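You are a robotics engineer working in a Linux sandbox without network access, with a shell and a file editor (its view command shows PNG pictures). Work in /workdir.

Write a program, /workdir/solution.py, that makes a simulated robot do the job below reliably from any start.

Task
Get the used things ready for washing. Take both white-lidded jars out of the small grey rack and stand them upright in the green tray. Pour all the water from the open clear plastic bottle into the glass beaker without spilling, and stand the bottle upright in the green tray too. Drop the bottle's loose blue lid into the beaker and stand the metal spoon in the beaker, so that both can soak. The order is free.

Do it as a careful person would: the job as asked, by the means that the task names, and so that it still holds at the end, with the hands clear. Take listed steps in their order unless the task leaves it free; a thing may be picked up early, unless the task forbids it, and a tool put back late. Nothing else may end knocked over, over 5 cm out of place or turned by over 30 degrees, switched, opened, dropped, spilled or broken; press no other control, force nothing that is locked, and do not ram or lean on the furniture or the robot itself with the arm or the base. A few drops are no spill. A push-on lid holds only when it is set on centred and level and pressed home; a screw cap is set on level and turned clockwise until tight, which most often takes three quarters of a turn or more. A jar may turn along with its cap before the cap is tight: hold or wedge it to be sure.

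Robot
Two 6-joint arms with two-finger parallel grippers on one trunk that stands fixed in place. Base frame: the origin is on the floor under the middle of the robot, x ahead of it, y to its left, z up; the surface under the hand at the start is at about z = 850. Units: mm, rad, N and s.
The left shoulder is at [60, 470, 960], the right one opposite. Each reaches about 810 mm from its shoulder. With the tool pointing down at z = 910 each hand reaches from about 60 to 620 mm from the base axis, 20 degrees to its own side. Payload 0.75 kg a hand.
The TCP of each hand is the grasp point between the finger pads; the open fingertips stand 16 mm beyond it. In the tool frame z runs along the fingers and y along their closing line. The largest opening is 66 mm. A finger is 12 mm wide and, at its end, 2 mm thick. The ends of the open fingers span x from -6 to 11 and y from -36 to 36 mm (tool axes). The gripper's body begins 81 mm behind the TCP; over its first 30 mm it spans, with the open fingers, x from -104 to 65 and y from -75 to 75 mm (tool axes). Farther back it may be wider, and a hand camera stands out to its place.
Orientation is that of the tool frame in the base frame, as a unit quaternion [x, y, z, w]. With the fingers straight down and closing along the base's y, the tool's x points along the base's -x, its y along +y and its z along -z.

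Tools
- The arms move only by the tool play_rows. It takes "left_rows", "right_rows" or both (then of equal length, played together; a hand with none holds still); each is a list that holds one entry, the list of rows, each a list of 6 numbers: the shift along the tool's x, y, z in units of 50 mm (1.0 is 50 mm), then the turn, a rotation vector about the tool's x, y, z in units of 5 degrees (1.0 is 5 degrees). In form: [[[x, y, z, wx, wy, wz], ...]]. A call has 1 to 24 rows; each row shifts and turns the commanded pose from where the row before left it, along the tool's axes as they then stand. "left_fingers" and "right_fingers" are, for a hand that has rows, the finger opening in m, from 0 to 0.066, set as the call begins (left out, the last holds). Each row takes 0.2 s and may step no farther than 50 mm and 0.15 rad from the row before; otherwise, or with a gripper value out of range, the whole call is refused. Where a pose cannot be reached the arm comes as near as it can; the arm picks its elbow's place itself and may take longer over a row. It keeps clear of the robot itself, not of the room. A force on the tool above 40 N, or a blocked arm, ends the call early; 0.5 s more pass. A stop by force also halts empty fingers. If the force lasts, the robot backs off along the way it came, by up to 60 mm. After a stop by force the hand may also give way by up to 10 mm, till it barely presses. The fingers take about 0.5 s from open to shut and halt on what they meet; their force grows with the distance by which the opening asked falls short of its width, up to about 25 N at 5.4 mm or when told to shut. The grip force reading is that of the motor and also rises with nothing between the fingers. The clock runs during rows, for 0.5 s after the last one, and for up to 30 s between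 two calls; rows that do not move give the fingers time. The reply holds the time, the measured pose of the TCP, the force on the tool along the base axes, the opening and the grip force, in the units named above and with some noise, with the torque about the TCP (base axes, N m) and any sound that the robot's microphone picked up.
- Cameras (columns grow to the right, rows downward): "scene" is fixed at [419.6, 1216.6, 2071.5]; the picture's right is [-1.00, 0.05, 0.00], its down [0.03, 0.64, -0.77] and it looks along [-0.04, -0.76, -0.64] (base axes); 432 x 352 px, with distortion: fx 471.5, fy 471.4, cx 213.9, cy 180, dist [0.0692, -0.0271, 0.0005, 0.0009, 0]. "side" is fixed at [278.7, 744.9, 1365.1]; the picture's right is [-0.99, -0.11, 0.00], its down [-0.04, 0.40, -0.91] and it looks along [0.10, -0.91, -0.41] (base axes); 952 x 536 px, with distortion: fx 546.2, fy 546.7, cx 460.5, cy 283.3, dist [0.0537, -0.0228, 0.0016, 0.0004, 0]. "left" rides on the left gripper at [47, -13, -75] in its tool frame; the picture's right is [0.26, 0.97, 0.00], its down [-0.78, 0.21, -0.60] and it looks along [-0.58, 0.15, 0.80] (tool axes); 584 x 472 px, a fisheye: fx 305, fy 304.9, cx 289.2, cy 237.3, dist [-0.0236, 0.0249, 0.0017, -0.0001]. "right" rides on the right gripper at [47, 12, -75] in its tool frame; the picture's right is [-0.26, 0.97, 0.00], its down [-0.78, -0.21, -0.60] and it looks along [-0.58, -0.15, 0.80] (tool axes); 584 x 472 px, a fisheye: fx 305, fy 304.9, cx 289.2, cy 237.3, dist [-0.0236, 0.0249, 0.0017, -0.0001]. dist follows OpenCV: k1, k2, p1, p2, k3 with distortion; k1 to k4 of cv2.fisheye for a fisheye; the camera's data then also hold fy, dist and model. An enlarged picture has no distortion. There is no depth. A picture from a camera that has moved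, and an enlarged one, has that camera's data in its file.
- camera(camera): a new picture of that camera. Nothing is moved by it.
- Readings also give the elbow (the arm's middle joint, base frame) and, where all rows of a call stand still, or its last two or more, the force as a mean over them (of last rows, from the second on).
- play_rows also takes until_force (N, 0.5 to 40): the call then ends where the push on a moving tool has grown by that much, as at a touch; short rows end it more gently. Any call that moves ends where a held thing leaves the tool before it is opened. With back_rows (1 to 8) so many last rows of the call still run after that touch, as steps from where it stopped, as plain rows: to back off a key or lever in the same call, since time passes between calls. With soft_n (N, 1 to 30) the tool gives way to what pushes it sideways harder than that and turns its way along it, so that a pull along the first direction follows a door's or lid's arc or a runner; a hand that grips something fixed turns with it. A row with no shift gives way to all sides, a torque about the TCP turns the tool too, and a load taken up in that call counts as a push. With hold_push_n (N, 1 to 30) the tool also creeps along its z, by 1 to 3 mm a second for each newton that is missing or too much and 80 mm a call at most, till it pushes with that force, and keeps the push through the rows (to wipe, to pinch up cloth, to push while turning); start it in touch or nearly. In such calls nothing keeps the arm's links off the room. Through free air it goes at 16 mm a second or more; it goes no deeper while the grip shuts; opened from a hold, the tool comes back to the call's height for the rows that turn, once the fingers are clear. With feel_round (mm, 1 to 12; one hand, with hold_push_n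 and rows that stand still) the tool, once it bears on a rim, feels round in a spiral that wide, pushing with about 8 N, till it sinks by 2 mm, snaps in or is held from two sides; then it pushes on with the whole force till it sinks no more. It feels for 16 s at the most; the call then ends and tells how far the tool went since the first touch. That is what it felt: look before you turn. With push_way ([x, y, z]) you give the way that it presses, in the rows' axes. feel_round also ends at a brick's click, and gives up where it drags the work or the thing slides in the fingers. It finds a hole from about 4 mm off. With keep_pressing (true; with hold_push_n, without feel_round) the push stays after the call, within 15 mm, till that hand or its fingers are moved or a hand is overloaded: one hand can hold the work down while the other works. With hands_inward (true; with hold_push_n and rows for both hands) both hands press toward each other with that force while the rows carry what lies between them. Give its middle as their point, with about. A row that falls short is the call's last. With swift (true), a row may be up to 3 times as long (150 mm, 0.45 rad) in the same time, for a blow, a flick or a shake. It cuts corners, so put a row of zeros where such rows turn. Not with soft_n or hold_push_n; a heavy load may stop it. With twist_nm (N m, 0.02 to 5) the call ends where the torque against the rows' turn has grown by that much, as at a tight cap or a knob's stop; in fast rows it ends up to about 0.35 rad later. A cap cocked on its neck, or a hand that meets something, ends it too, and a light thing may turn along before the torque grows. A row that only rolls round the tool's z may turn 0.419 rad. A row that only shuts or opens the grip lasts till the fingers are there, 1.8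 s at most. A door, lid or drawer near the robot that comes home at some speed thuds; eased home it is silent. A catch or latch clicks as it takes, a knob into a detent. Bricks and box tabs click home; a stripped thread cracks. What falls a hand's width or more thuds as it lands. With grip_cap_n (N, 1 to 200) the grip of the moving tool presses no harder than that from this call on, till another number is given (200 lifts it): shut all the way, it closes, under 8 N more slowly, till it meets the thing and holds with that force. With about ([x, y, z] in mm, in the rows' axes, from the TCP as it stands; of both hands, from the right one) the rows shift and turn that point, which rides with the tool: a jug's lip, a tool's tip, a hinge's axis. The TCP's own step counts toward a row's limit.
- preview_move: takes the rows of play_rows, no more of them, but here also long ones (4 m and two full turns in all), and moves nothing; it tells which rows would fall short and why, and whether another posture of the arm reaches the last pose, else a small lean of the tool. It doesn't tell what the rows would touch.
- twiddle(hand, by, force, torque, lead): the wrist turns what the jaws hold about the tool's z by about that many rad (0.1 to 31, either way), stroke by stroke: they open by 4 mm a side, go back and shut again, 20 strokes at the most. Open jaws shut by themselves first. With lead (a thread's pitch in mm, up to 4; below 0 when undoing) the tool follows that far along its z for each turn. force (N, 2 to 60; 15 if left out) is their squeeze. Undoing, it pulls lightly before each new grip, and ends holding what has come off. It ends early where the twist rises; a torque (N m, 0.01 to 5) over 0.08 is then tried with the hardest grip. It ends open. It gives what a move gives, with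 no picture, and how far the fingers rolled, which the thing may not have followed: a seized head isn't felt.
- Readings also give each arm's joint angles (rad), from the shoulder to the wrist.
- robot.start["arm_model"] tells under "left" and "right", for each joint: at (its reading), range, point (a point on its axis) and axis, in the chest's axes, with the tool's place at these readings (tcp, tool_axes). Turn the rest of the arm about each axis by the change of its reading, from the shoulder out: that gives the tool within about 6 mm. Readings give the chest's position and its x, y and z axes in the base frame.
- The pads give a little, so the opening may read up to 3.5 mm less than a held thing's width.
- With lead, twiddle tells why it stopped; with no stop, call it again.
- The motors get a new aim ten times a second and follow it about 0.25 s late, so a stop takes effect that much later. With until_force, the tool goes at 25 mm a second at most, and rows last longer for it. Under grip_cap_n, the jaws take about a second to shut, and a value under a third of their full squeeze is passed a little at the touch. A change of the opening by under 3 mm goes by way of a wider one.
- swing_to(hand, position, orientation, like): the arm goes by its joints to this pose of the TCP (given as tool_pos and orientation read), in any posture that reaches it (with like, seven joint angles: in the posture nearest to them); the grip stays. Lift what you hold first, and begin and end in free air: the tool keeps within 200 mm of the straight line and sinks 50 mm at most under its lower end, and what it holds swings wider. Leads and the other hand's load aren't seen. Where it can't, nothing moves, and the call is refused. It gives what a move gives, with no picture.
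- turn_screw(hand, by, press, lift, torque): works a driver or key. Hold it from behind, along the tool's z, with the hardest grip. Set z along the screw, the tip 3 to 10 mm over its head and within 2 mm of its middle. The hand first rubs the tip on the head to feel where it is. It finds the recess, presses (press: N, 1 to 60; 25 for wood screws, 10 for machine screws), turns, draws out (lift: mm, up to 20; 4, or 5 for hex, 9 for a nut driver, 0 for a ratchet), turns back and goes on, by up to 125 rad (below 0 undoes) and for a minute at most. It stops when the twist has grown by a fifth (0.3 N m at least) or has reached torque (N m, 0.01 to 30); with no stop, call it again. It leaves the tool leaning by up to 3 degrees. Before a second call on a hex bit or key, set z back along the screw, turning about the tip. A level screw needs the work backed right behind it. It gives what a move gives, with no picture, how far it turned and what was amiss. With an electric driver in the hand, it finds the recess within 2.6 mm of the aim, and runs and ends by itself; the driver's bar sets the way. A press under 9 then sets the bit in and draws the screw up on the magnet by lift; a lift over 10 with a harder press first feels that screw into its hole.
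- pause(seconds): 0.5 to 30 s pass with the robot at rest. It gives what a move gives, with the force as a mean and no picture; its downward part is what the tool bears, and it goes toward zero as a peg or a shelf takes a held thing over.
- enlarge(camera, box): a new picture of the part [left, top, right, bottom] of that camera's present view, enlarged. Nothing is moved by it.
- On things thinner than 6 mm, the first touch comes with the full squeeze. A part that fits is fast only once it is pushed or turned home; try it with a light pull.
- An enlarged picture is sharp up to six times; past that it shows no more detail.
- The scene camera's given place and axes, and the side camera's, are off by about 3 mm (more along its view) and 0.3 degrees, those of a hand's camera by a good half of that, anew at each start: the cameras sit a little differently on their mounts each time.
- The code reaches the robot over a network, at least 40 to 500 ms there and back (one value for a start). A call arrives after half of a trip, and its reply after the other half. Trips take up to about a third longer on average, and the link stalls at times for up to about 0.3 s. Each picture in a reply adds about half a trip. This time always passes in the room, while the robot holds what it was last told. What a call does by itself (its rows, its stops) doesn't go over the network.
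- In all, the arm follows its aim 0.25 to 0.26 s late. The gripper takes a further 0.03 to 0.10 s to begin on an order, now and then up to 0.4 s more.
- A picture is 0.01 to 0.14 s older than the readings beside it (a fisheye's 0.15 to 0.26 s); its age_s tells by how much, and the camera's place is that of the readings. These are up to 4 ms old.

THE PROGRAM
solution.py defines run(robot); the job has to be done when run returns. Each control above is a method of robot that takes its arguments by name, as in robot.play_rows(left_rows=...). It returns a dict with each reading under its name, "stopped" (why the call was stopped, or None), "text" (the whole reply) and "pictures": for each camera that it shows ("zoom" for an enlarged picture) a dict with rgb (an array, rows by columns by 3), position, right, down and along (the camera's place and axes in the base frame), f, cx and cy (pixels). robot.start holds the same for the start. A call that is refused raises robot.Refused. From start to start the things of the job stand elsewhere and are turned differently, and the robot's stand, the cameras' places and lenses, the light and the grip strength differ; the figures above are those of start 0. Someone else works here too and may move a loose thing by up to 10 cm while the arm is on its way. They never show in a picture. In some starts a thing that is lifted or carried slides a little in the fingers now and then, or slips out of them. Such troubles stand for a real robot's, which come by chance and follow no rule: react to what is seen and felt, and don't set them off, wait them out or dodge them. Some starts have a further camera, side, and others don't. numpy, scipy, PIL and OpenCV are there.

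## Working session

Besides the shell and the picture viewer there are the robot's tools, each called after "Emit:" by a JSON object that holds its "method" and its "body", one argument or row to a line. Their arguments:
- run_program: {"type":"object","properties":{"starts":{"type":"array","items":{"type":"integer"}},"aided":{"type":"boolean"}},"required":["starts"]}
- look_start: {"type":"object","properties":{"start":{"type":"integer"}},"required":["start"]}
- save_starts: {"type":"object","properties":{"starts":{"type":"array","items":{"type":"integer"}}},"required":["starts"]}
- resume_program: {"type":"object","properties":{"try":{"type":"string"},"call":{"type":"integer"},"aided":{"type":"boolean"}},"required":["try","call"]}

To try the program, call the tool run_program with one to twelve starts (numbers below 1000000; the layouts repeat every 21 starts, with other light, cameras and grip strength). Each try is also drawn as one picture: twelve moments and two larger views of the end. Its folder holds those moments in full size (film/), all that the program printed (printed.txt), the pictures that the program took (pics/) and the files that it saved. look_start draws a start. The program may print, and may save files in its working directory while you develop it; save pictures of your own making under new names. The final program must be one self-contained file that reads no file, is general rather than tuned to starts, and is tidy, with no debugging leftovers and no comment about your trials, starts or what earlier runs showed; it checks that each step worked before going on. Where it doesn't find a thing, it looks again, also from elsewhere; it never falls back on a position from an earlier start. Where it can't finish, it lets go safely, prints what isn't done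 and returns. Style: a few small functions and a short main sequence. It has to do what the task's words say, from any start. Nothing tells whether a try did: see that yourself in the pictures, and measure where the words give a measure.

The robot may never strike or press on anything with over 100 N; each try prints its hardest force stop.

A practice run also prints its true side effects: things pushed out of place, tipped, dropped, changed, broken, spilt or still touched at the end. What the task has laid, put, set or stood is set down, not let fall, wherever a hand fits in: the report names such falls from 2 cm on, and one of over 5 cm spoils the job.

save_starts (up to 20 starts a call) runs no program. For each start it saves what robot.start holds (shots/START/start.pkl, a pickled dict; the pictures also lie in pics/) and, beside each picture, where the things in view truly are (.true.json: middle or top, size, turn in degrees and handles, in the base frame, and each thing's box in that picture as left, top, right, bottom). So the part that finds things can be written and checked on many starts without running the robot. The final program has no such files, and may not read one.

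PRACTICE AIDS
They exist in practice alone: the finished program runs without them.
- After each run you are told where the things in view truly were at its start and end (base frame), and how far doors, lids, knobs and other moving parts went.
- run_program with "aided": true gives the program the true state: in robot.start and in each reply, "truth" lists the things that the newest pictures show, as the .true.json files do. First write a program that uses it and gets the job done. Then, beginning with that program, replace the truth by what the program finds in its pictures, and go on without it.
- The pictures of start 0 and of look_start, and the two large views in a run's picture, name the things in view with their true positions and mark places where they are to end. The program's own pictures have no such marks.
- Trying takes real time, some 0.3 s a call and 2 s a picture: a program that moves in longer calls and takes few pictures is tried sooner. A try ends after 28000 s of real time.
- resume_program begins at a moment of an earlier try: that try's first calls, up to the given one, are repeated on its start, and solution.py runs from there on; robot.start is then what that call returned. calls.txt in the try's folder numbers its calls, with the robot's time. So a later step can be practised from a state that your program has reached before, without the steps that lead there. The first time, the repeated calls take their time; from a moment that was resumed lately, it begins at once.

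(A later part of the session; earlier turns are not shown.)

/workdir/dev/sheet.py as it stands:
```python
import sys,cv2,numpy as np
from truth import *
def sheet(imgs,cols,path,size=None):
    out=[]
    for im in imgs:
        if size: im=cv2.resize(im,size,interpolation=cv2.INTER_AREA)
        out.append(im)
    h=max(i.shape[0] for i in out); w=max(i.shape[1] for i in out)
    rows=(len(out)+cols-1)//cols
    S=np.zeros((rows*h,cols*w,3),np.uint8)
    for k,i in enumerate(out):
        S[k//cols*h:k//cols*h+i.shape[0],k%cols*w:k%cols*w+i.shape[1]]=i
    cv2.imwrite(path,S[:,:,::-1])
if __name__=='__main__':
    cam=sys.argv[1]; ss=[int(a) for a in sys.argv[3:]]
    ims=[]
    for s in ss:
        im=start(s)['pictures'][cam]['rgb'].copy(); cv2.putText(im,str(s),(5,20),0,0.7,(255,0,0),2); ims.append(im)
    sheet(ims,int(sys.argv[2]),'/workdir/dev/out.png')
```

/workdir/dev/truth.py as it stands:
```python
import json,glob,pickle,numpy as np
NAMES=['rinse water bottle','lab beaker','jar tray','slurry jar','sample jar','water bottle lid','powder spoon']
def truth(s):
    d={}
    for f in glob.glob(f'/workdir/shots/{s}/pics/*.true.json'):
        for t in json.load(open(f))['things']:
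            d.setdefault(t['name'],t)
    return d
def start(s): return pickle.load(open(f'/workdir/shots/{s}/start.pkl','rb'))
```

Emit:
{"method": "run_program", "body": {
  "starts": [0],
  "aided": true
}}

```text
start 0: the program ran to its end; ended at 17 s after 25 calls; force stops 0; side effects: none; picture: runs/003_start0/film.png
truly, at the start (base frame, mm): rinse water bottle middle [480.0, -71.0, 897.0], turned -87.0 degrees; lab beaker middle [351.0, 21.0, 897.0], turned 116.0 degrees; jar tray top [608.0, 80.0, 854.0], turned -100.0 degrees; slurry jar middle [401.0, 280.0, 878.0], turned -90.0 degrees; sample jar middle [401.0, 200.0, 878.0], turned -50.0 degrees; water bottle lid middle [320.0, 140.0, 855.0], turned -90.0 degrees; powder spoon middle [295.0, -204.0, 857.0], turned -78.0 degrees; emergency stop button middle [580.0, -440.0, 1093.0], slid to 0.0 (shut 0.0, open 8.0); mixer hood middle [500.0, -645.0, 977.0], turned to -0.0 degrees (shut 0.0, open 80.0); cell power switch middle [598.0, -440.0, 1016.0], turned to 90.0 degrees (shut 0.0, open 90.0); jar lid middle [401.0, 200.0, 901.0], turned -50.0 degrees; mixer start button middle [384.0, -653.0, 890.0], slid to -0.0 (shut 0.0, open 4.0); cell light switch middle [597.0, -385.0, 1016.0], turned to 90.0 degrees (shut 0.0, open 90.0); mixer cup middle [500.0, -645.0, 940.0], turned to -0.0 degrees (shut 0.0, open 360.0); jar lid middle [401.0, 280.0, 901.0], turned -90.0 degrees; mixer time dial middle [379.0, -694.0, 888.0], turned to 0.0 degrees (shut 0.0, open 90.0)
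truly, at the end (base frame, mm): rinse water bottle middle [480.0, -71.0, 897.0], turned -87.0 degrees; lab beaker middle [351.0, 21.0, 897.0], turned 116.0 degrees; jar tray top [608.0, 80.0, 854.0], turned -100.0 degrees; slurry jar middle [401.0, 280.0, 878.0], turned -90.0 degrees; sample jar middle [401.0, 200.0, 878.0], turned -50.0 degrees; water bottle lid middle [320.0, 140.0, 855.0], turned -90.0 degrees; powder spoon middle [295.0, -204.0, 857.0], turned -78.0 degrees; back button middle [602.0, -275.0, 1018.0], slid to -0.0 (shut 0.0, open 4.0); next button middle [602.0, -330.0, 1018.0], slid to -0.0 (shut 0.0, open 4.0); cell light switch middle [597.0, -385.0, 1016.0], turned to 90.0 degrees (shut 0.0, open 90.0); emergency stop button middle [580.0, -440.0, 1093.0], slid to 0.0 (shut 0.0, open 8.0); crucible middle [533.0, -395.0, 872.0], turned -90.0 degrees; cell power switch middle [598.0, -440.0, 1016.0], turned to 90.0 degrees (shut 0.0, open 90.0); jar lid middle [401.0, 200.0, 901.0], turned -50.0 degrees; crucible middle [533.0, -440.0, 872.0], turned -53.0 degrees; firing tray middle [535.0, -420.0, 857.0], turned -92.0 degrees
truly, parts that move: emergency stop button slides from 0 (shut) to 8 (open) mm: 0 at the start, 0 to 0 on the way, 0 at the end; mixer hood turns from 0 (shut) to 80 (open) degrees: -0 at the start, -0 to -0 on the way, -0 at the end; cell power switch turns from 0 (shut) to 90 (open) degrees: 90 at the start, 90 to 90 on the way, 90 at the end; mixer start button slides from 0 (shut) to 4 (open) mm: -0 at the start, -0 to -0 on the way, -0 at the end; cell light switch turns from 0 (shut) to 90 (open) degrees: 90 at the start, 90 to 90 on the way, 90 at the end; mixer cup turns from 0 (shut) to 360 (open) degrees: -0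 at the start, -0 to -0 on the way, -0 at the end; mixer time dial turns from 0 (shut) to 90 (open) degrees: 0 at the start, 0 to 0 on the way, 0 at the end; back button slides from 0 (shut) to 4 (open) mm: -0 at the start, -0 to -0 on the way, -0 at the end
eal 1.4 [] None 14.1
[390.9, -230.1, 1156.8] [0.001, 1.0, -0.003, -0.004] [-14.9, -10.8, -14.5]
## preview_move {} real 0.3 [] None None
right hand would fall short: row 1 (row 1: joint 5 at its end (1 is at the shoulder); short by 348.0 mm and 0.0 rad; no clear posture reaches the last pose from here)
dict_keys(['stopped', 'text', 'right hand would fall short', 'truth', 'pictures'])
## camera {'camera': 'right'} real 3.1 ['right'] None None
taken
dict_keys(['stopped', 'text', 'taken', 'truth', 'pictures'])
## enlarge {'camera': 'right', 'box': [200, 100, 400, 300]} real 1.6 ['zoom'] None None
{'position': array([ 344.8, -216.7, 1232.2]), 'right': array([ 0.2586,  0.9659, -0.0077]), 'down': array([ 0.7803, -0.2041,  0.5911]), 'along': array([ 0.5694, -0.1589, -0.8066]), 'f': 790.3, 'cx': 257.6, 'cy': 407.3, 'age_s': 0.234, 'rgb': (584, 584, 3)}
## swing_to {'hand': 'right', 'position': [350, -250, 1100], 'orientation': [0, 1, 0, 0]} real 2.6 [] None 15.7
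t: 15.7
left_tool_pos: [252.6, 142.5, 1190.8]
left_orientation: [0.001, 1.0, 0.004, -0.003]
left_contact_force: [0.4, -1.5, 1.4]
left_moment: [0.11, -0.02, 0.0]
left_width: 65.9
left_finger_force: 0.0
left_joint angles: [1.038, 0.216, 0.0, 0.827, 0.003, 2.108, 1.037]
left_elbow: [121.9, 364.0, 1240.1]
right_tool_pos: [354.0, -247.9, 1088.2]
right_orientation: [0.001, 1.0, -0.01, -0.012]
right_contact_force: [13.4, 8.4, 7.3]
right_moment: [-0.14, 0.27, 0.0]
right_width: 65.9
right_finger_force: 0.0
right_joint angles: [0.648, 0.058, 0.0, 1.407, 0.0, 1.709, 0.648]
right_elbow: [121.2, -424.1, 1255.9]
chest position: [0.1, 0.0, 960.1]
chest axes: [[1.0, 0.0, 0.0], [0.0, 1.0, 0.0], [0.0, 0.0, 1.0]]
## pause {'seconds': 1} real 2.5 [] None 17.2
t: 17.2
left_tool_pos: [252.6, 142.5, 1190.8]
left_orientation: [0.001, 1.0, 0.004, -0.003]
left_contact_force: [0.4, -1.9, 1.4]
left_mean force: [1.03, -1.4, 1.71]
left_moment: [0.05, -0.01, 0.04]
left_width: 65.9
left_finger_force: 0.1
left_joint angles: [1.038, 0.216, 0.0, 0.827, 0.003, 2.108, 1.037]
left_elbow: [121.9, 364.0, 1240.1]
right_tool_pos: [353.2, -248.6, 1088.0]
right_orientation: [0.0, 1.0, -0.01, -0.012]
right_contact_force: [12.6, 8.6, 6.5]
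right_mean force: [13.35, 8.92, 6.98]
right_moment: [-0.12, 0.28, 0.04]
right_width: 65.9
right_finger_force: 0.1
right_joint angles: [0.648, 0.052, 0.0, 1.414, -0.002, 1.707, 0.648]
right_elbow: [120.1, -425.1, 1255.8]
chest position: [0.1, 0.0, 960.1]
chest axes: [[1.0, 0.0, 0.0], [0.0, 1.0, 0.0], [0.0, 0.0, 1.0]]
```

```bash
cd /workdir; ls runs/003_start0 runs/003_start0/pics; head -c 5000 runs/003_start0/printed.txt; cat runs/003_start0/calls.txt | head -30
```

```text
runs/003_start0:
calls.txt
film
film.png
log.pkl
pics
printed.txt
solution.py

runs/003_start0/pics:
000_left.json
000_left.png
000_right.json
000_right.png
000_scene.json
000_scene.png
000_side.json
000_side.png
001_zoom.json
001_zoom.png
002_zoom.json
002_zoom.png
003_zoom.json
003_zoom.png
004_zoom.json
004_zoom.png
005_zoom.json
005_zoom.png
024_right.json
024_right.png
025_zoom.json
025_zoom.png
['Refused', '__class__', '__delattr__', '__dict__', '__dir__', '__doc__', '__eq__', '__firstlineno__', '__format__', '__ge__', '__getattr__', '__getattribute__', '__getstate__', '__gt__', '__hash__', '__init__', '__init_subclass__', '__le__', '__lt__', '__module__', '__ne__', '__new__', '__reduce__', '__reduce_ex__', '__repr__', '__setattr__', '__sizeof__', '__static_attributes__', '__str__', '__subclasshook__', '__weakref__', '_answer', '_n', 'start']
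dict_keys(['stopped', 'text', 't', 'left_tool_pos', 'left_orientation', 'left_contact_force', 'left_moment', 'left_width', 'left_finger_force', 'left_joint angles', 'left_elbow', 'right_tool_pos', 'right_orientation', 'right_contact_force', 'right_moment', 'right_width', 'right_finger_force', 'right_joint angles', 'right_elbow', 'chest position', 'chest axes', 'truth', 'pictures', 'arm_model'])
## enlarge {'camera': 'scene', 'box': [142, 164, 214, 236]} real 1.4 ['zoom'] None None
## enlarge {'camera': 'scene', 'box': [179, 180, 251, 252]} real 1.0 ['zoom'] None None
## enlarge {'camera': 'side', 'box': [326, 264, 466, 404]} real 2.2 ['zoom'] None None
## enlarge {'camera': 'side', 'box': [395, 297, 535, 437]} real 2.1 ['zoom'] None None
3.86 times; it has an f, cx and cy of its own
{'position': array([ 278.7,  744.9, 1365.1]), 'right': array([-0.994 , -0.1095,  0.    ]), 'down': array([-0.0445,  0.404 , -0.9137]), 'along': array([ 0.1001, -0.9082, -0.4065]), 'f': 2107.0, 'cx': 458.7, 'cy': -52.7, 'age_s': 0.059, 'rgb': (537, 952, 3)}
## enlarge {'camera': 'scene', 'box': [100, 150, 300, 320]} real 1.0 ['zoom'] None None
{'position': array([ 419.6, 1216.6, 2071.5]), 'right': array([-0.9986,  0.0532,  0.    ]), 'down': array([ 0.0342,  0.6425, -0.7656]), 'along': array([-0.0407, -0.7645, -0.6434]), 'f': 974.0, 'cx': 244.5, 'cy': 61.9, 'age_s': 0.073, 'rgb': (349, 432, 3)}
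## play_rows {} real 1.7 [] None 1.4
t: 1.4
left_tool_pos: [252.5, 142.8, 1191.8]
left_orientation: [0.001, 1.0, 0.004, -0.003]
left_contact_force: [3.3, -6.0, 9.4]
left_mean force: [3.6, -6.12, 8.63]
left_moment: [0.28, 0.08, 0.01]
left_width: 65.9
left_finger_force: 0.1
left_joint angles: [1.038, 0.218, 0.0, 0.824, 0.002, 2.11, 1.037]
left_elbow: [121.9, 364.0, 1240.1]
right_tool_pos: [300.7, -470.0, 1158.2]
right_orientation: [0.001, 1.0, 0.0, -0.003]
right_contact_force: [-0.2, 0.1, -2.1]
right_mean force: [-0.92, -0.3, -1.66]
right_moment: [0.05, -0.24, 0.01]
right_width: 65.9
right_finger_force: 0.0
right_joint angles: [0.0, -0.335, 0.0, 1.583, 0.0, 1.901, 0.002]
right_elbow: [17.9, -469.9, 1263.0]
right joints allow a turn about the tool's z of: [2.967, -2.967]
chest position: [0.1, 0.0, 960.1]
chest axes: [[1.0, 0.0, 0.0], [0.0, 1.0, 0.0], [0.0, 0.0, 1.0]]
dict_keys(['stopped', 'text', 't', 'left_tool_pos', 'left_orientation', 'left_contact_force', 'left_mean force', 'left_moment', 'left_width', 'left_finger_force', 'left_joint angles', 'left_elbow', 'right_tool_pos', 'right_orientation', 'right_contact_force', 'right_mean force', 'right_moment', 'right_width', 'right_finger_force', 'right_joint angles', 'right_elbow', "right joints allow a turn about the tool's z of", 'chest position', 'chest axes', 'truth', 'pictures'])
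## play_rows {} real 1.8 [] None 2.3
[300.7, -469.9, 1158.3] [0.001, 1.0, 0.0, -0.003]
## play_rows {} real 1.9 [] None 3.3
[300.7, -469.9, 1158.3] [0.001, 1.0, 0.0, -0.003]
## play_rows {} real 1.8 [] None 4.2
[300.7, -469.9, 1158.3] [0.001, 1.0, 0.0, -0.003]
## play_rows {} real 3.4 [] None 6.0
[390.3, -230.9, 1154.4] [0.001, 1.0, -0.004, -0.005] [-13.4, -10.0, -12.9]
## play_rows {} real 2.4 [] None 6.9
[391.0, -229.6, 1154.5] [0.001, 1.0, -0.004, -0.005] [-14.0, -11.9, -13.7]
## play_rows {} real 1.7 [] None 7.9
[391.0, -229.6, 1154.6] [0.001, 1.0, -0.004, -0.005] [-13.8, -10.8, -12.6]
## play_rows {} real 1.7 [] None 8.7
[392.2, -228.8, 1152.8] [0.001, 1.0, -0.003, -0.004] [3.9, 2.5, 8.3]
## play_rows {} real 1.6 [] None 9.5
[393.2, -228.0, 1143.9] [0.001, 1.0, -0.006, -0.009] [9.4, 6.4, 9.9]
## play_rows {} real 1.4 [] None 10.3
[394.6, -227.0, 1134.2] [0.001, 1.0, -0.009, -0.013] [15.0, 9.9, 10.6]
## play_rows {} real 1.4 [] None 11.0
[395.3, -226.3, 1126.1] [0.001, 1.0, -0.011, -0.016] [17.4, 12.3, 12.0]
## play_rows {} real 2.0 [] None 11.8
[394.1, -227.3, 1129.4] [0.001, 1.0, -0.011, -0.016] [-2.8, -1.7, -9.0]
## play_rows {} real 1.4 [] None 12.6
[392.9, -228.2, 1140.2] [0.001, 1.0, -0.008, -0.01] [-5.3, -5.4, -8.1]
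## play_rows {} real 1.4 [] None 13.4
[392.0, -228.9, 1148.9] [0.001, 1.0, -0.004, -0.006] [-12.1, -9.3, -12.8]
## play_rows {} real 1.4 [] None 14.1
[390.9, -230.1, 1156.8] [0.001, 1.0, -0.003, -0.004] [-14.9, -10.8, -14.5]
## preview_move {} real 0.3 [] None None
right hand would fall short: row 1 (row 1: joint 5 at its end (1 is at the shoulder); short by 348.0 mm and 0.0 rad; no clear posture reaches the last pose from here)
dict_keys(['stopped', 'text', 'right hand would fall short', 'truth', 'pictures'])
## camera {'camera': 'right'} real1 0.1 s enlarge
2 0.1 s enlarge
3 0.2 s enlarge
4 0.3 s enlarge
5 0.4 s enlarge
6 1.4 s play_rows
7 2.3 s play_rows
8 3.3 s play_rows
9 4.2 s play_rows
10 6.0 s play_rows
11 6.9 s play_rows
12 7.9 s play_rows
13 8.7 s play_rows
14 9.5 s play_rows
15 10.3 s play_rows
16 11.0 s play_rows
17 11.8 s play_rows
18 12.6 s play_rows
19 13.4 s play_rows
20 14.1 s play_rows
21 14.2 s preview_move
22 14.2 s camera
23 14.3 s enlarge
24 15.7 s swing_to
25 17.2 s pause
```

```bash
cd /workdir/dev; cat > kin.py <<'E'
import numpy as np
from scipy.spatial.transform import Rotation as Rot
E
python3 - <<'E'
import pickle,numpy as np
from sheet import sheet
L=pickle.load(open('../runs/003_start0/log.pkl','rb'))
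for n,k,r in L:
    if 't' in r: print(n,k.get('right_rows',[[0]])[0][0],r['right_tool_pos'],r['right_joint angles'],r['right_contact_force'],r['right_moment'])
ims=[r['pictures']['zoom']['rgb'] for n,k,r in L if n=='enlarge']
import cv2
sheet([ims[0],ims[1],ims[2][:,210:740],ims[3][:,210:740],ims[4],ims[5]],3,'out.png')
print(L[0][2]['truth'][:3])
E
```

```text
play_rows [0, 0, 0, 0, 0, 0] [300.7, -470.0, 1158.2] [0.0, -0.335, 0.0, 1.583, 0.0, 1.901, 0.002] [-0.2, 0.1, -2.1] [0.05, -0.24, 0.01]
play_rows [0, 0, 0, 0, 0, 0] [300.7, -469.9, 1158.3] [0.0, -0.335, 0.0, 1.583, 0.0, 1.901, 0.002] [0.9, -0.1, -0.2] [0.04, -0.25, -0.03]
play_rows [0, 0, 0, 0, 0, 0] [300.7, -469.9, 1158.3] [0.0, -0.335, 0.0, 1.583, 0.0, 1.901, 0.002] [-0.9, -0.6, -1.8] [-0.01, -0.23, 0.0]
play_rows [0, 0, 0, 0, 0, 0] [300.7, -469.9, 1158.3] [0.0, -0.335, 0.0, 1.583, 0.0, 1.902, 0.002] [-0.2, -0.4, -1.1] [0.0, -0.16, 0.0]
play_rows [-0.3, 0.8, 0, 0, 0, 0] [390.3, -230.9, 1154.4] [0.627, 0.262, 0.0, 0.899, 0.002, 1.995, 0.628] [-13.4, -10.0, -12.9] [0.19, -0.17, 0.0]
play_rows [0, 0, 0, 0, 0, 0] [391.0, -229.6, 1154.5] [0.628, 0.267, 0.0, 0.888, 0.002, 1.998, 0.628] [-14.0, -11.9, -13.7] [0.23, -0.23, 0.09]
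play_rows [0, 0, 0, 0, 0, 0] [391.0, -229.6, 1154.6] [0.628, 0.269, 0.0, 0.888, 0.002, 1.998, 0.628] [-13.8, -10.8, -12.6] [0.27, -0.16, 0.06]
play_rows [0, 0, 0.1, 0, 0, 0] [392.2, -228.8, 1152.8] [0.628, 0.269, 0.0, 0.895, 0.002, 1.988, 0.63] [3.9, 2.5, 8.3] [-0.12, 0.3, 0.05]
play_rows [0, 0, 0.1, 0, 0, 0] [393.2, -228.0, 1143.9] [0.628, 0.269, 0.0, 0.925, 0.002, 1.969, 0.63] [9.4, 6.4, 9.9] [-0.16, 0.32, 0.05]
play_rows [0, 0, 0.1, 0, 0, 0] [394.6, -227.0, 1134.2] [0.628, 0.269, 0.0, 0.962, 0.002, 1.944, 0.63] [15.0, 9.9, 10.6] [-0.12, 0.28, 0.03]
play_rows [0, 0, 0.1, 0, 0, 0] [395.3, -226.3, 1126.1] [0.628, 0.267, 0.0, 0.993, 0.0, 1.922, 0.63] [17.4, 12.3, 12.0] [-0.15, 0.27, 0.06]
play_rows [0, 0, -0.1, 0, 0, 0] [394.1, -227.3, 1129.4] [0.628, 0.267, 0.0, 0.981, 0.0, 1.934, 0.63] [-2.8, -1.7, -9.0] [0.21, -0.18, 0.06]
play_rows [0, 0, -0.1, 0, 0, 0] [392.9, -228.2, 1140.2] [0.628, 0.265, 0.0, 0.942, 0.0, 1.958, 0.63] [-5.3, -5.4, -8.1] [0.22, -0.07, 0.04]
play_rows [0, 0, -0.1, 0, 0, 0] [392.0, -228.9, 1148.9] [0.628, 0.265, 0.0, 0.913, 0.0, 1.979, 0.63] [-12.1, -9.3, -12.8] [0.26, -0.21, 0.07]
play_rows [0, 0, -0.1, 0, 0, 0] [390.9, -230.1, 1156.8] [0.628, 0.269, 0.0, 0.88, 0.0, 2.004, 0.63] [-14.9, -10.8, -14.5] [0.26, -0.17, 0.03]
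swing_to 0 [354.0, -247.9, 1088.2] [0.648, 0.058, 0.0, 1.407, 0.0, 1.709, 0.648] [13.4, 8.4, 7.3] [-0.14, 0.27, 0.0]
pause 0 [353.2, -248.6, 1088.0] [0.648, 0.052, 0.0, 1.414, -0.002, 1.707, 0.648] [12.6, 8.6, 6.5] [-0.12, 0.28, 0.04]
[{'name': 'rinse water bottle', 'centre': [480.0, -71.0, 897.0], 'size': [51.0, 51.0, 94.0], 'yaw': -87.0, 'tilt': 0, 'foot_top_z': [850.0, 944.0]}, {'name': 'lab beaker', 'centre': [351.0, 21.0, 897.0], 'size': [75.0, 71.0, 95.0], 'yaw': 116.0, 'tilt': 0, 'foot_top_z': [850.0, 945.0]}, {'name': 'jar tray', 'top': [608.0, 80.0, 854.0], 'size': [196.0, 126.0], 'yaw': -100.0}]
```

View /workdir/dev/out.png

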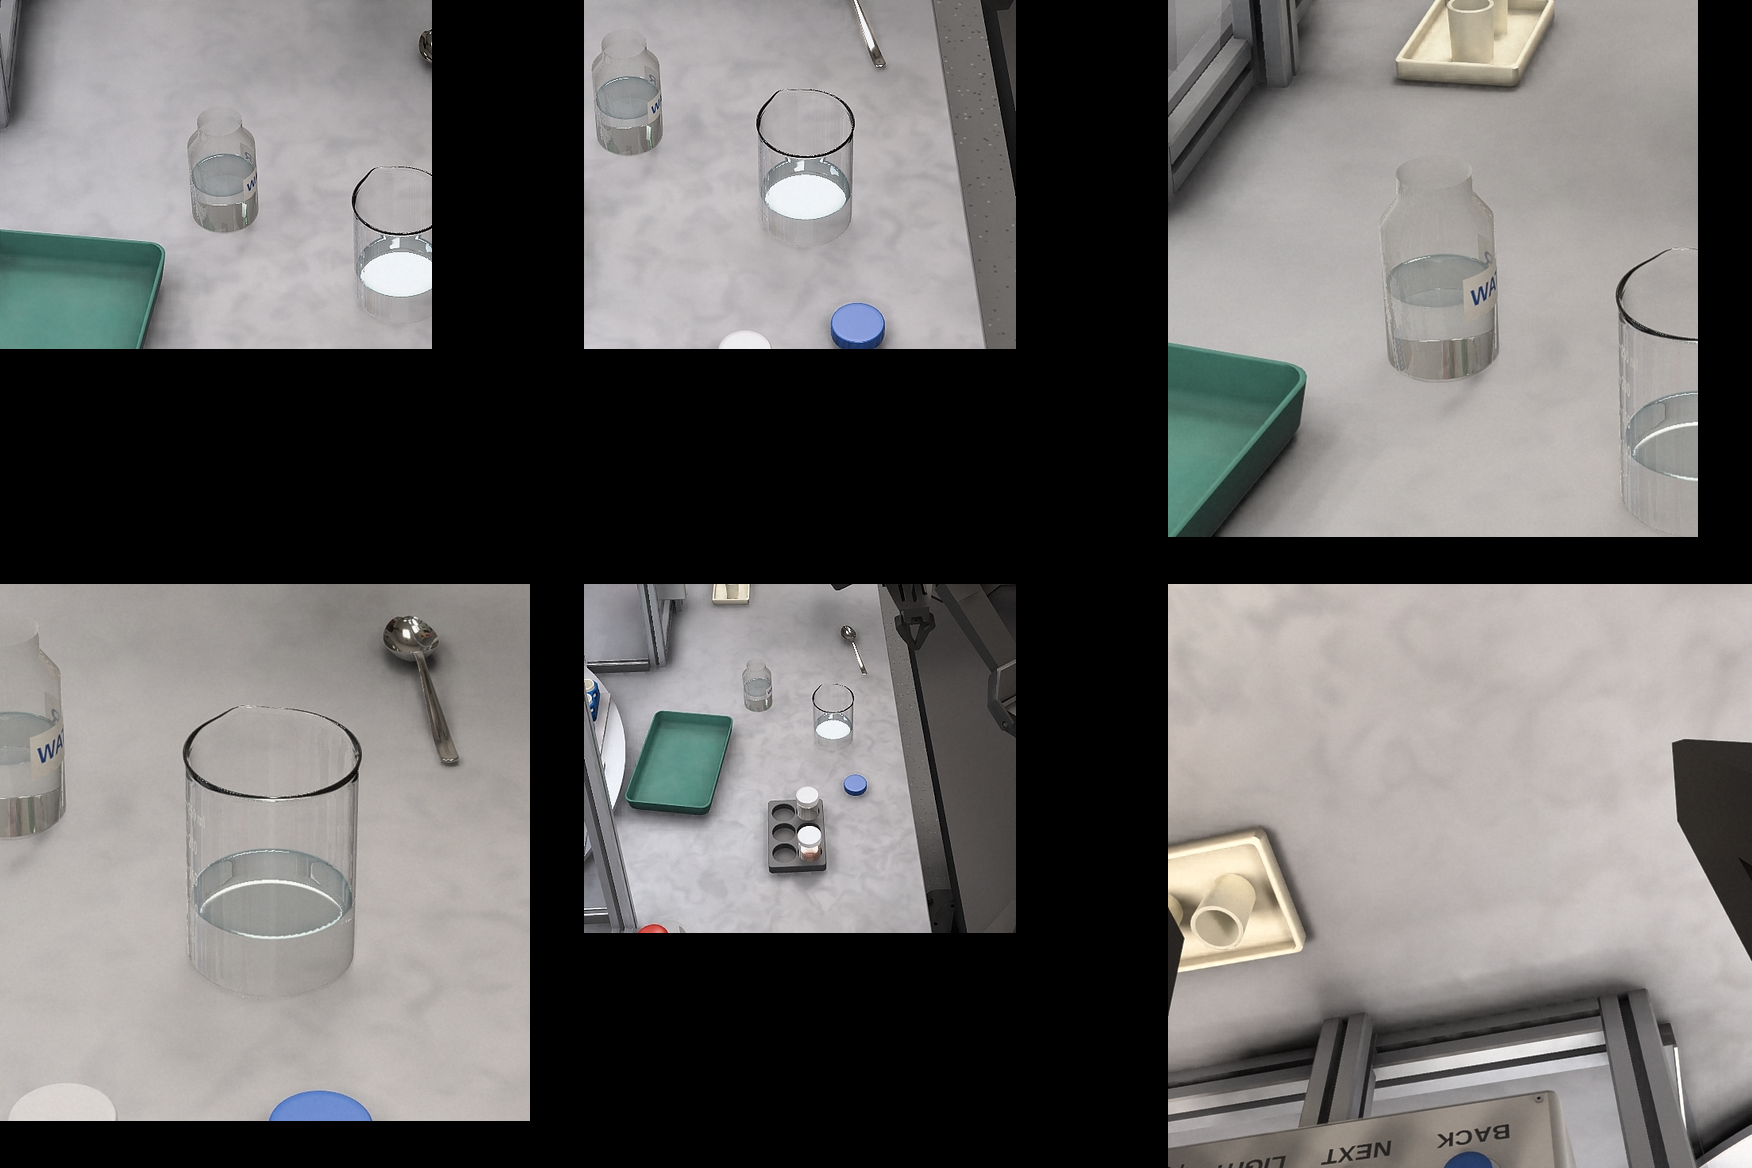

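```bash
cd /workdir/dev; cat > geo.py <<'E'
import numpy as np, cv2
from scipy.spatial.transform import Rotation as Rot
def axes(c): return np.array([c['right'],c['down'],c['along']],float).T
def project(c,P,R=None,p=None):
    R=axes(c) if R is None else R; p=np.array(c['position']) if p is None else p
    d=(np.asarray(P,float)-p)@R
    x,y,z=d[...,0],d[...,1],d[...,2]; k=c.get('dist')
    if c.get('model')=='fisheye':
        r=np.hypot(x,y)+1e-9; t=np.arctan2(r,z); t2=t*t
        s=t*(1+t2*(k[0]+t2*(k[1]+t2*(k[2]+t2*k[3]))))/r
        x,y=x*s,y*s
    else:
        x,y=x/z,y/z
        if k is not None:
            r2=x*x+y*y; s=1+r2*(k[0]+r2*k[1])
            x,y=x*s+2*k[2]*x*y+k[3]*(r2+2*x*x), y*s+k[2]*(r2+2*y*y)+2*k[3]*x*y
    return np.stack([c['cx']+c['f']*x,c['cy']+c.get('fy',c['f'])*y],-1)
def rays(c,uv,R=None):
    R=axes(c) if R is None else R
    uv=np.asarray(uv,float); x=(uv[...,0]-c['cx'])/c['f']; y=(uv[...,1]-c['cy'])/c.get('fy',c['f']); k=c.get('dist')
    if c.get('model')=='fisheye':
        rd=np.hypot(x,y)+1e-9; t=rd.copy()
        for _ in range(8):
            t2=t*t; t=rd/(1+t2*(k[0]+t2*(k[1]+t2*(k[2]+t2*k[3]))))
        d=np.stack([x/rd*np.sin(t),y/rd*np.sin(t),np.cos(t)],-1)
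    else:
        if k is not None:
            x0,y0=x,y
            for _ in range(8):
                r2=x*x+y*y; s=1+r2*(k[0]+r2*k[1]); x,y=(x0-2*k[2]*x*y-k[3]*(r2+2*x*x))/s,(y0-k[2]*(r2+2*y*y)-2*k[3]*x*y)/s
        d=np.stack([x,y,np.ones_like(x)],-1); d/=np.linalg.norm(d,axis=-1,keepdims=True)
    return d@R.T
def on_plane(c,uv,z,R=None,p=None):
    p=np.array(c['position']) if p is None else p
    d=rays(c,uv,R); return p+d*((z-p[2])/d[...,2])[...,None]
def circle(c,r,z,n=48):
    a=np.linspace(0,2*np.pi,n,endpoint=False); return np.stack([c[0]+r*np.cos(a),c[1]+r*np.sin(a),np.full(n,z)],-1)
def rect(c,L,W,yaw,z,n=12):
    a=np.radians(yaw); u=np.array([np.cos(a),np.sin(a),0]); v=np.array([-np.sin(a),np.cos(a),0]); o=np.array([c[0],c[1],z])
    C=[o+u*L/2+v*W/2,o-u*L/2+v*W/2,o-u*L/2-v*W/2,o+u*L/2-v*W/2]
    return np.concatenate([np.linspace(C[i],C[(i+1)%4],n,endpoint=False) for i in range(4)])
def draw(im,uv,col,k=1,closed=True):
    cv2.polylines(im,[np.round(((uv+0.5)*k-0.5)*16).astype(np.int32)],closed,col,1,cv2.LINE_AA,4)
def overlay(c,d,k=1,R=None,p=None):
    im=cv2.resize(c['rgb'],None,fx=k,fy=k,interpolation=cv2.INTER_CUBIC)
    for n,r,z in [('water bottle lid',19,861),('slurry jar',18.3,906),('sample jar',18.3,906),('lab beaker',35.5,945),('lab beaker',35,850),('rinse water bottle',25.5,850),('rinse water bottle',16,944)]:
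        if n in d: draw(im,project(c,circle(d[n]['centre'],r,z),R,p),(255,0,0),k)
    if 'jar tray' in d:
        t=d['jar tray']; draw(im,project(c,rect(t['top'],196,126,t['yaw'],872),R,p),(255,0,0),k)
    return im
def Ry(a): c,s=np.cos(a),np.sin(a); return np.array([[c,0,s],[0,1,0],[-s,0,c]])
def Rz(a): c,s=np.cos(a),np.sin(a); return np.array([[c,-s,0],[s,c,0],[0,0,1]])
SIDE={'left':1,'right':-1}
def fk(h,q):
    s=-SIDE[h]; A=Rz(s*q[0]); S=np.array([60,470*SIDE[h],960.])
    E=S+A@Ry(q[1])@[59.6,0,300]; B=A@Ry(q[1]+q[2]); W=E+B@[0,0,300.]
    R=B@Rz(s*q[3])@Ry(q[4])@Rz(s*q[5]); return W+R[:,2]*199.8,R
def ik(h,p,R,near=None):
    s=-SIDE[h]; W=np.asarray(p)-R[:,2]*199.8-[60,470*SIDE[h],960.]
    a=np.arctan2(W[1],W[0]); r=np.hypot(W[0],W[1]); D=np.hypot(r,W[2]); L=np.hypot(59.6,300); o=np.arctan2(59.6,300)
    c=(D*D-L*L-300**2)/(2*L*300)
    if abs(c)>1: return None
    e=np.arccos(c); q2=np.arctan2(r,W[2])-np.arctan2(300*np.sin(e),L+300*np.cos(e))-o; q3=e+o
    M=(Rz(a)@Ry(q2+q3)).T@R
    q5=np.arccos(np.clip(M[2,2],-1,1)); q4=np.arctan2(M[1,2],M[0,2]); q6=np.arctan2(M[2,1],-M[2,0])
    w=lambda x:(x+np.pi)%(2*np.pi)-np.pi
    S=[np.array([s*a,q2,q3,s*q4,q5,s*q6]),np.array([s*a,q2,q3,s*w(q4+np.pi),-q5,s*w(q6+np.pi)])]
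    if near is None: near=np.zeros(6)
    return min(S,key=lambda q:np.abs(q-near).sum())
def q6(r,h): return np.delete(np.array(r[h+'_joint angles']),2)
E
python3 - <<'E'
from geo import *; from truth import *; from sheet import sheet
ims=[]
for s,c in [(0,'left'),(5,'left'),(8,'left'),(19,'left'),(5,'right'),(1,'right')]:
    st=start(s); ims.append(overlay(st['pictures'][c],truth(s),1))
    p,R=fk(c,q6(st,c)); print(p.round(1),st[c+'_tool_pos'],Rot.from_matrix(R).as_quat().round(3),st[c+'_orientation'],ik(c,p,R).round(3))
    cam=st['pictures'][c]; R=Rot.from_quat(st[c+'_orientation']).as_matrix(); print('   cam in tool',((cam['position']-st[c+'_tool_pos'])@R).round(1),(R.T@axes(cam)).round(3).tolist())
sheet(ims,3,'out.png')
E
```

```text
[ 252.7  142.5 1191.6] [252.5, 142.8, 1191.9] [ 0.001  1.     0.004 -0.003] [0.001, 1.0, 0.004, -0.003] [1.038e+00 2.180e-01 8.240e-01 2.000e-03 2.110e+00 1.037e+00]
   cam in tool [ 47.1 -12.5 -75.5] [[0.256, -0.776, -0.576], [0.967, 0.205, 0.154], [-0.001, -0.596, 0.803]]
[ 255.2  139.  1192. ] [254.9, 139.0, 1191.8] [ 0.     1.     0.004 -0.002] [0.0, 1.0, 0.004, -0.003] [ 1.038  0.239  0.791 -0.     2.121  1.038]
   cam in tool [ 47.2 -12.8 -75.5] [[0.255, -0.774, -0.58], [0.967, 0.205, 0.153], [0.001, -0.6, 0.8]]
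[ 264.5  119.9 1191.1] [264.5, 120.3, 1191.6] [ 0.001  1.     0.005 -0.003] [0.0, 1.0, 0.005, -0.003] [ 1.042  0.36   0.604 -0.     2.19   1.04 ]
   cam in tool [ 47.5 -12.5 -75.4] [[0.255, -0.775, -0.578], [0.967, 0.204, 0.153], [-0.0, -0.598, 0.802]]
[ 254.3  140.5 1192.1] [254.4, 140.5, 1191.6] [ 0.     1.     0.004 -0.003] [0.0, 1.0, 0.005, -0.003] [1.038 0.232 0.801 0.    2.119 1.037]
   cam in tool [ 46.8 -13.  -75.5] [[0.255, -0.775, -0.579], [0.967, 0.204, 0.153], [-0.001, -0.599, 0.801]]
[ 262.6 -124.9 1191.9] [262.3, -125.2, 1192.0] [ 0.     1.    -0.004 -0.002] [0.0, 1.0, -0.004, -0.002] [1.04  0.326 0.656 0.    2.169 1.04 ]
   cam in tool [ 47.8  12.6 -75. ] [[-0.258, -0.774, -0.578], [0.966, -0.206, -0.155], [0.001, -0.599, 0.801]]
[ 261.2 -127.3 1191.4] [260.9, -127.1, 1191.7] [-0.001  1.    -0.005 -0.003] [-0.001, 1.0, -0.005, -0.003] [1.04  0.311 0.682 0.    2.161 1.038]
   cam in tool [ 46.6  11.8 -74.7] [[-0.257, -0.775, -0.578], [0.967, -0.206, -0.153], [-0.001, -0.598, 0.802]]
```

View /workdir/dev/out.png

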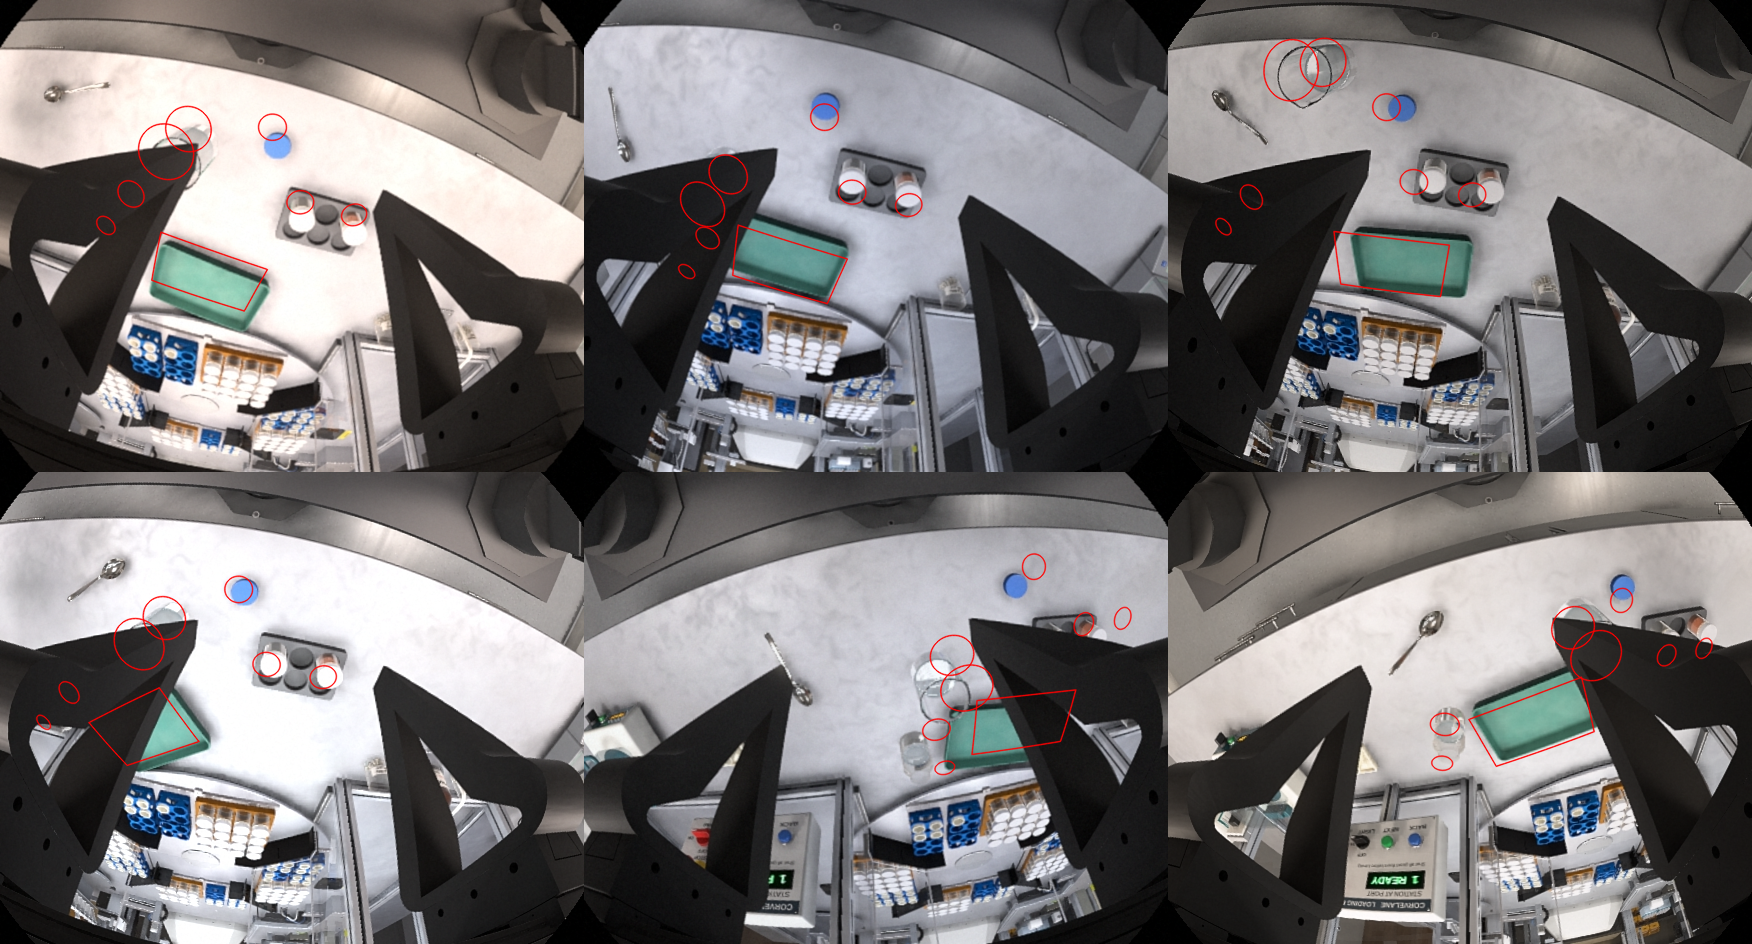

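```bash
cd /workdir; cat > dev/calib_body.py <<'E'
import time,pickle
LOG=[]
def pose(h,p,pitch,dyaw=0,roll=0):
    a=np.arctan2(p[1]-470*SIDE[h],p[0]-60)+np.radians(dyaw)
    return np.array(p,float),Rz(a)@Ry(np.radians(90+pitch))@Rz(np.radians(roll))
class Arm:
    def __init__(s,robot,h):
        s.robot=robot; s.h=h; s.q=q6(robot.start,h)
        s.p=np.array(robot.start[h+'_tool_pos']); s.R=Rot.from_quat(robot.start[h+'_orientation']).as_matrix()
    def go(s,q,**k):
        for n in range(1,80):
            P=[(s.p,s.R)]+[fk(s.h,s.q+(q-s.q)*i/n) for i in range(1,n+1)]
            rows=np.array([np.r_[(b[0]-a[0])@a[1]/50,Rot.from_matrix(a[1].T@b[1]).as_rotvec()/np.radians(5)] for a,b in zip(P,P[1:])])
            if np.linalg.norm(rows[:,:3],axis=1).max()<0.9 and np.linalg.norm(rows[:,3:],axis=1).max()<1.6 and np.abs(q-s.q).max()/n<0.2: break
        rows=rows.tolist()+[[0]*6]
        for i in range(0,len(rows),24):
            r=s.robot.play_rows(**{s.h+'_rows':[rows[i:i+24]]},**k)
        s.q=q; s.p,s.R=P[-1]
        print(s.h,r['t'],r['stopped'],'dq',(q6(r,s.h)-q).round(3).tolist(),'dp',(r[s.h+'_tool_pos']-s.p).round(1).tolist(),flush=True)
        return r
def run(robot):
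    tr={t['name']:t for t in robot.start['truth']}
    A={h:Arm(robot,h) for h in SIDE}
    home={h:ik(h,*pose(h,[280,470*SIDE[h],1160],90)) for h in SIDE}
    for h in SIDE: A[h].go(home[h])
    oy=tr['slurry jar']['centre'][1]-280; ox=tr['slurry jar']['centre'][0]-401
    plan={'left':[([300,200,1150],90,0,0),([330,200,1050],90,30,0),([330,200,1050],90,-40,0),([380,220,1020],80,0,0),([330,260,1000],60,0,0),([350,270,980],45,0,0),([450,170,1050],65,0,0),([530,130,1020],50,0,0),([480,160,1050],65,10,90),([480,160,1050],60,10,150),([480,160,1050],60,-10,-90),([300,200,1150],90,0,0)],
          'right':[([300,-100,1150],90,0,0),([330,0,1100],80,20,0),([330,0,1100],80,-30,0),([420,-130,1050],70,0,0),([400,-150,1020],50,0,0),([480,-20,1060],55,0,0),([480,-20,1080],50,10,-60),([450,-20,1080],50,10,-110),([450,-20,1080],50,-10,60),([450,-20,1080],50,-10,120),([300,-100,1150],90,0,0)]}
    for h in SIDE:
        for i,(p,pi,dy,ro) in enumerate(plan[h]):
            q=ik(h,*pose(h,np.array(p)+[ox,oy,0],pi,dy,ro),A[h].q)
            if q is None: print('no ik',p); continue
            r=A[h].go(q); c=robot.camera(camera=h)['pictures'][h]
            e={'h':h,'q':q,'r':r,'cam':c}
            if h=='right' and i in (0,4,7,8) and oy==0:
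                sc=robot.start['pictures']['side']; u,v=project(sc,A[h].p-A[h].R[:,2]*80)
                e['zoom']=robot.enlarge(camera='side',box=[int(u-160),int(max(0,v-100)),int(u+160),int(max(0,v-100)+200)])['pictures']['zoom']
            LOG.append(e)
        A[h].go(home[h])
    pickle.dump(LOG,open('log.pkl','wb'))
E
cat dev/geo.py dev/calib_body.py > solution.py
```

```text
(no output)
```

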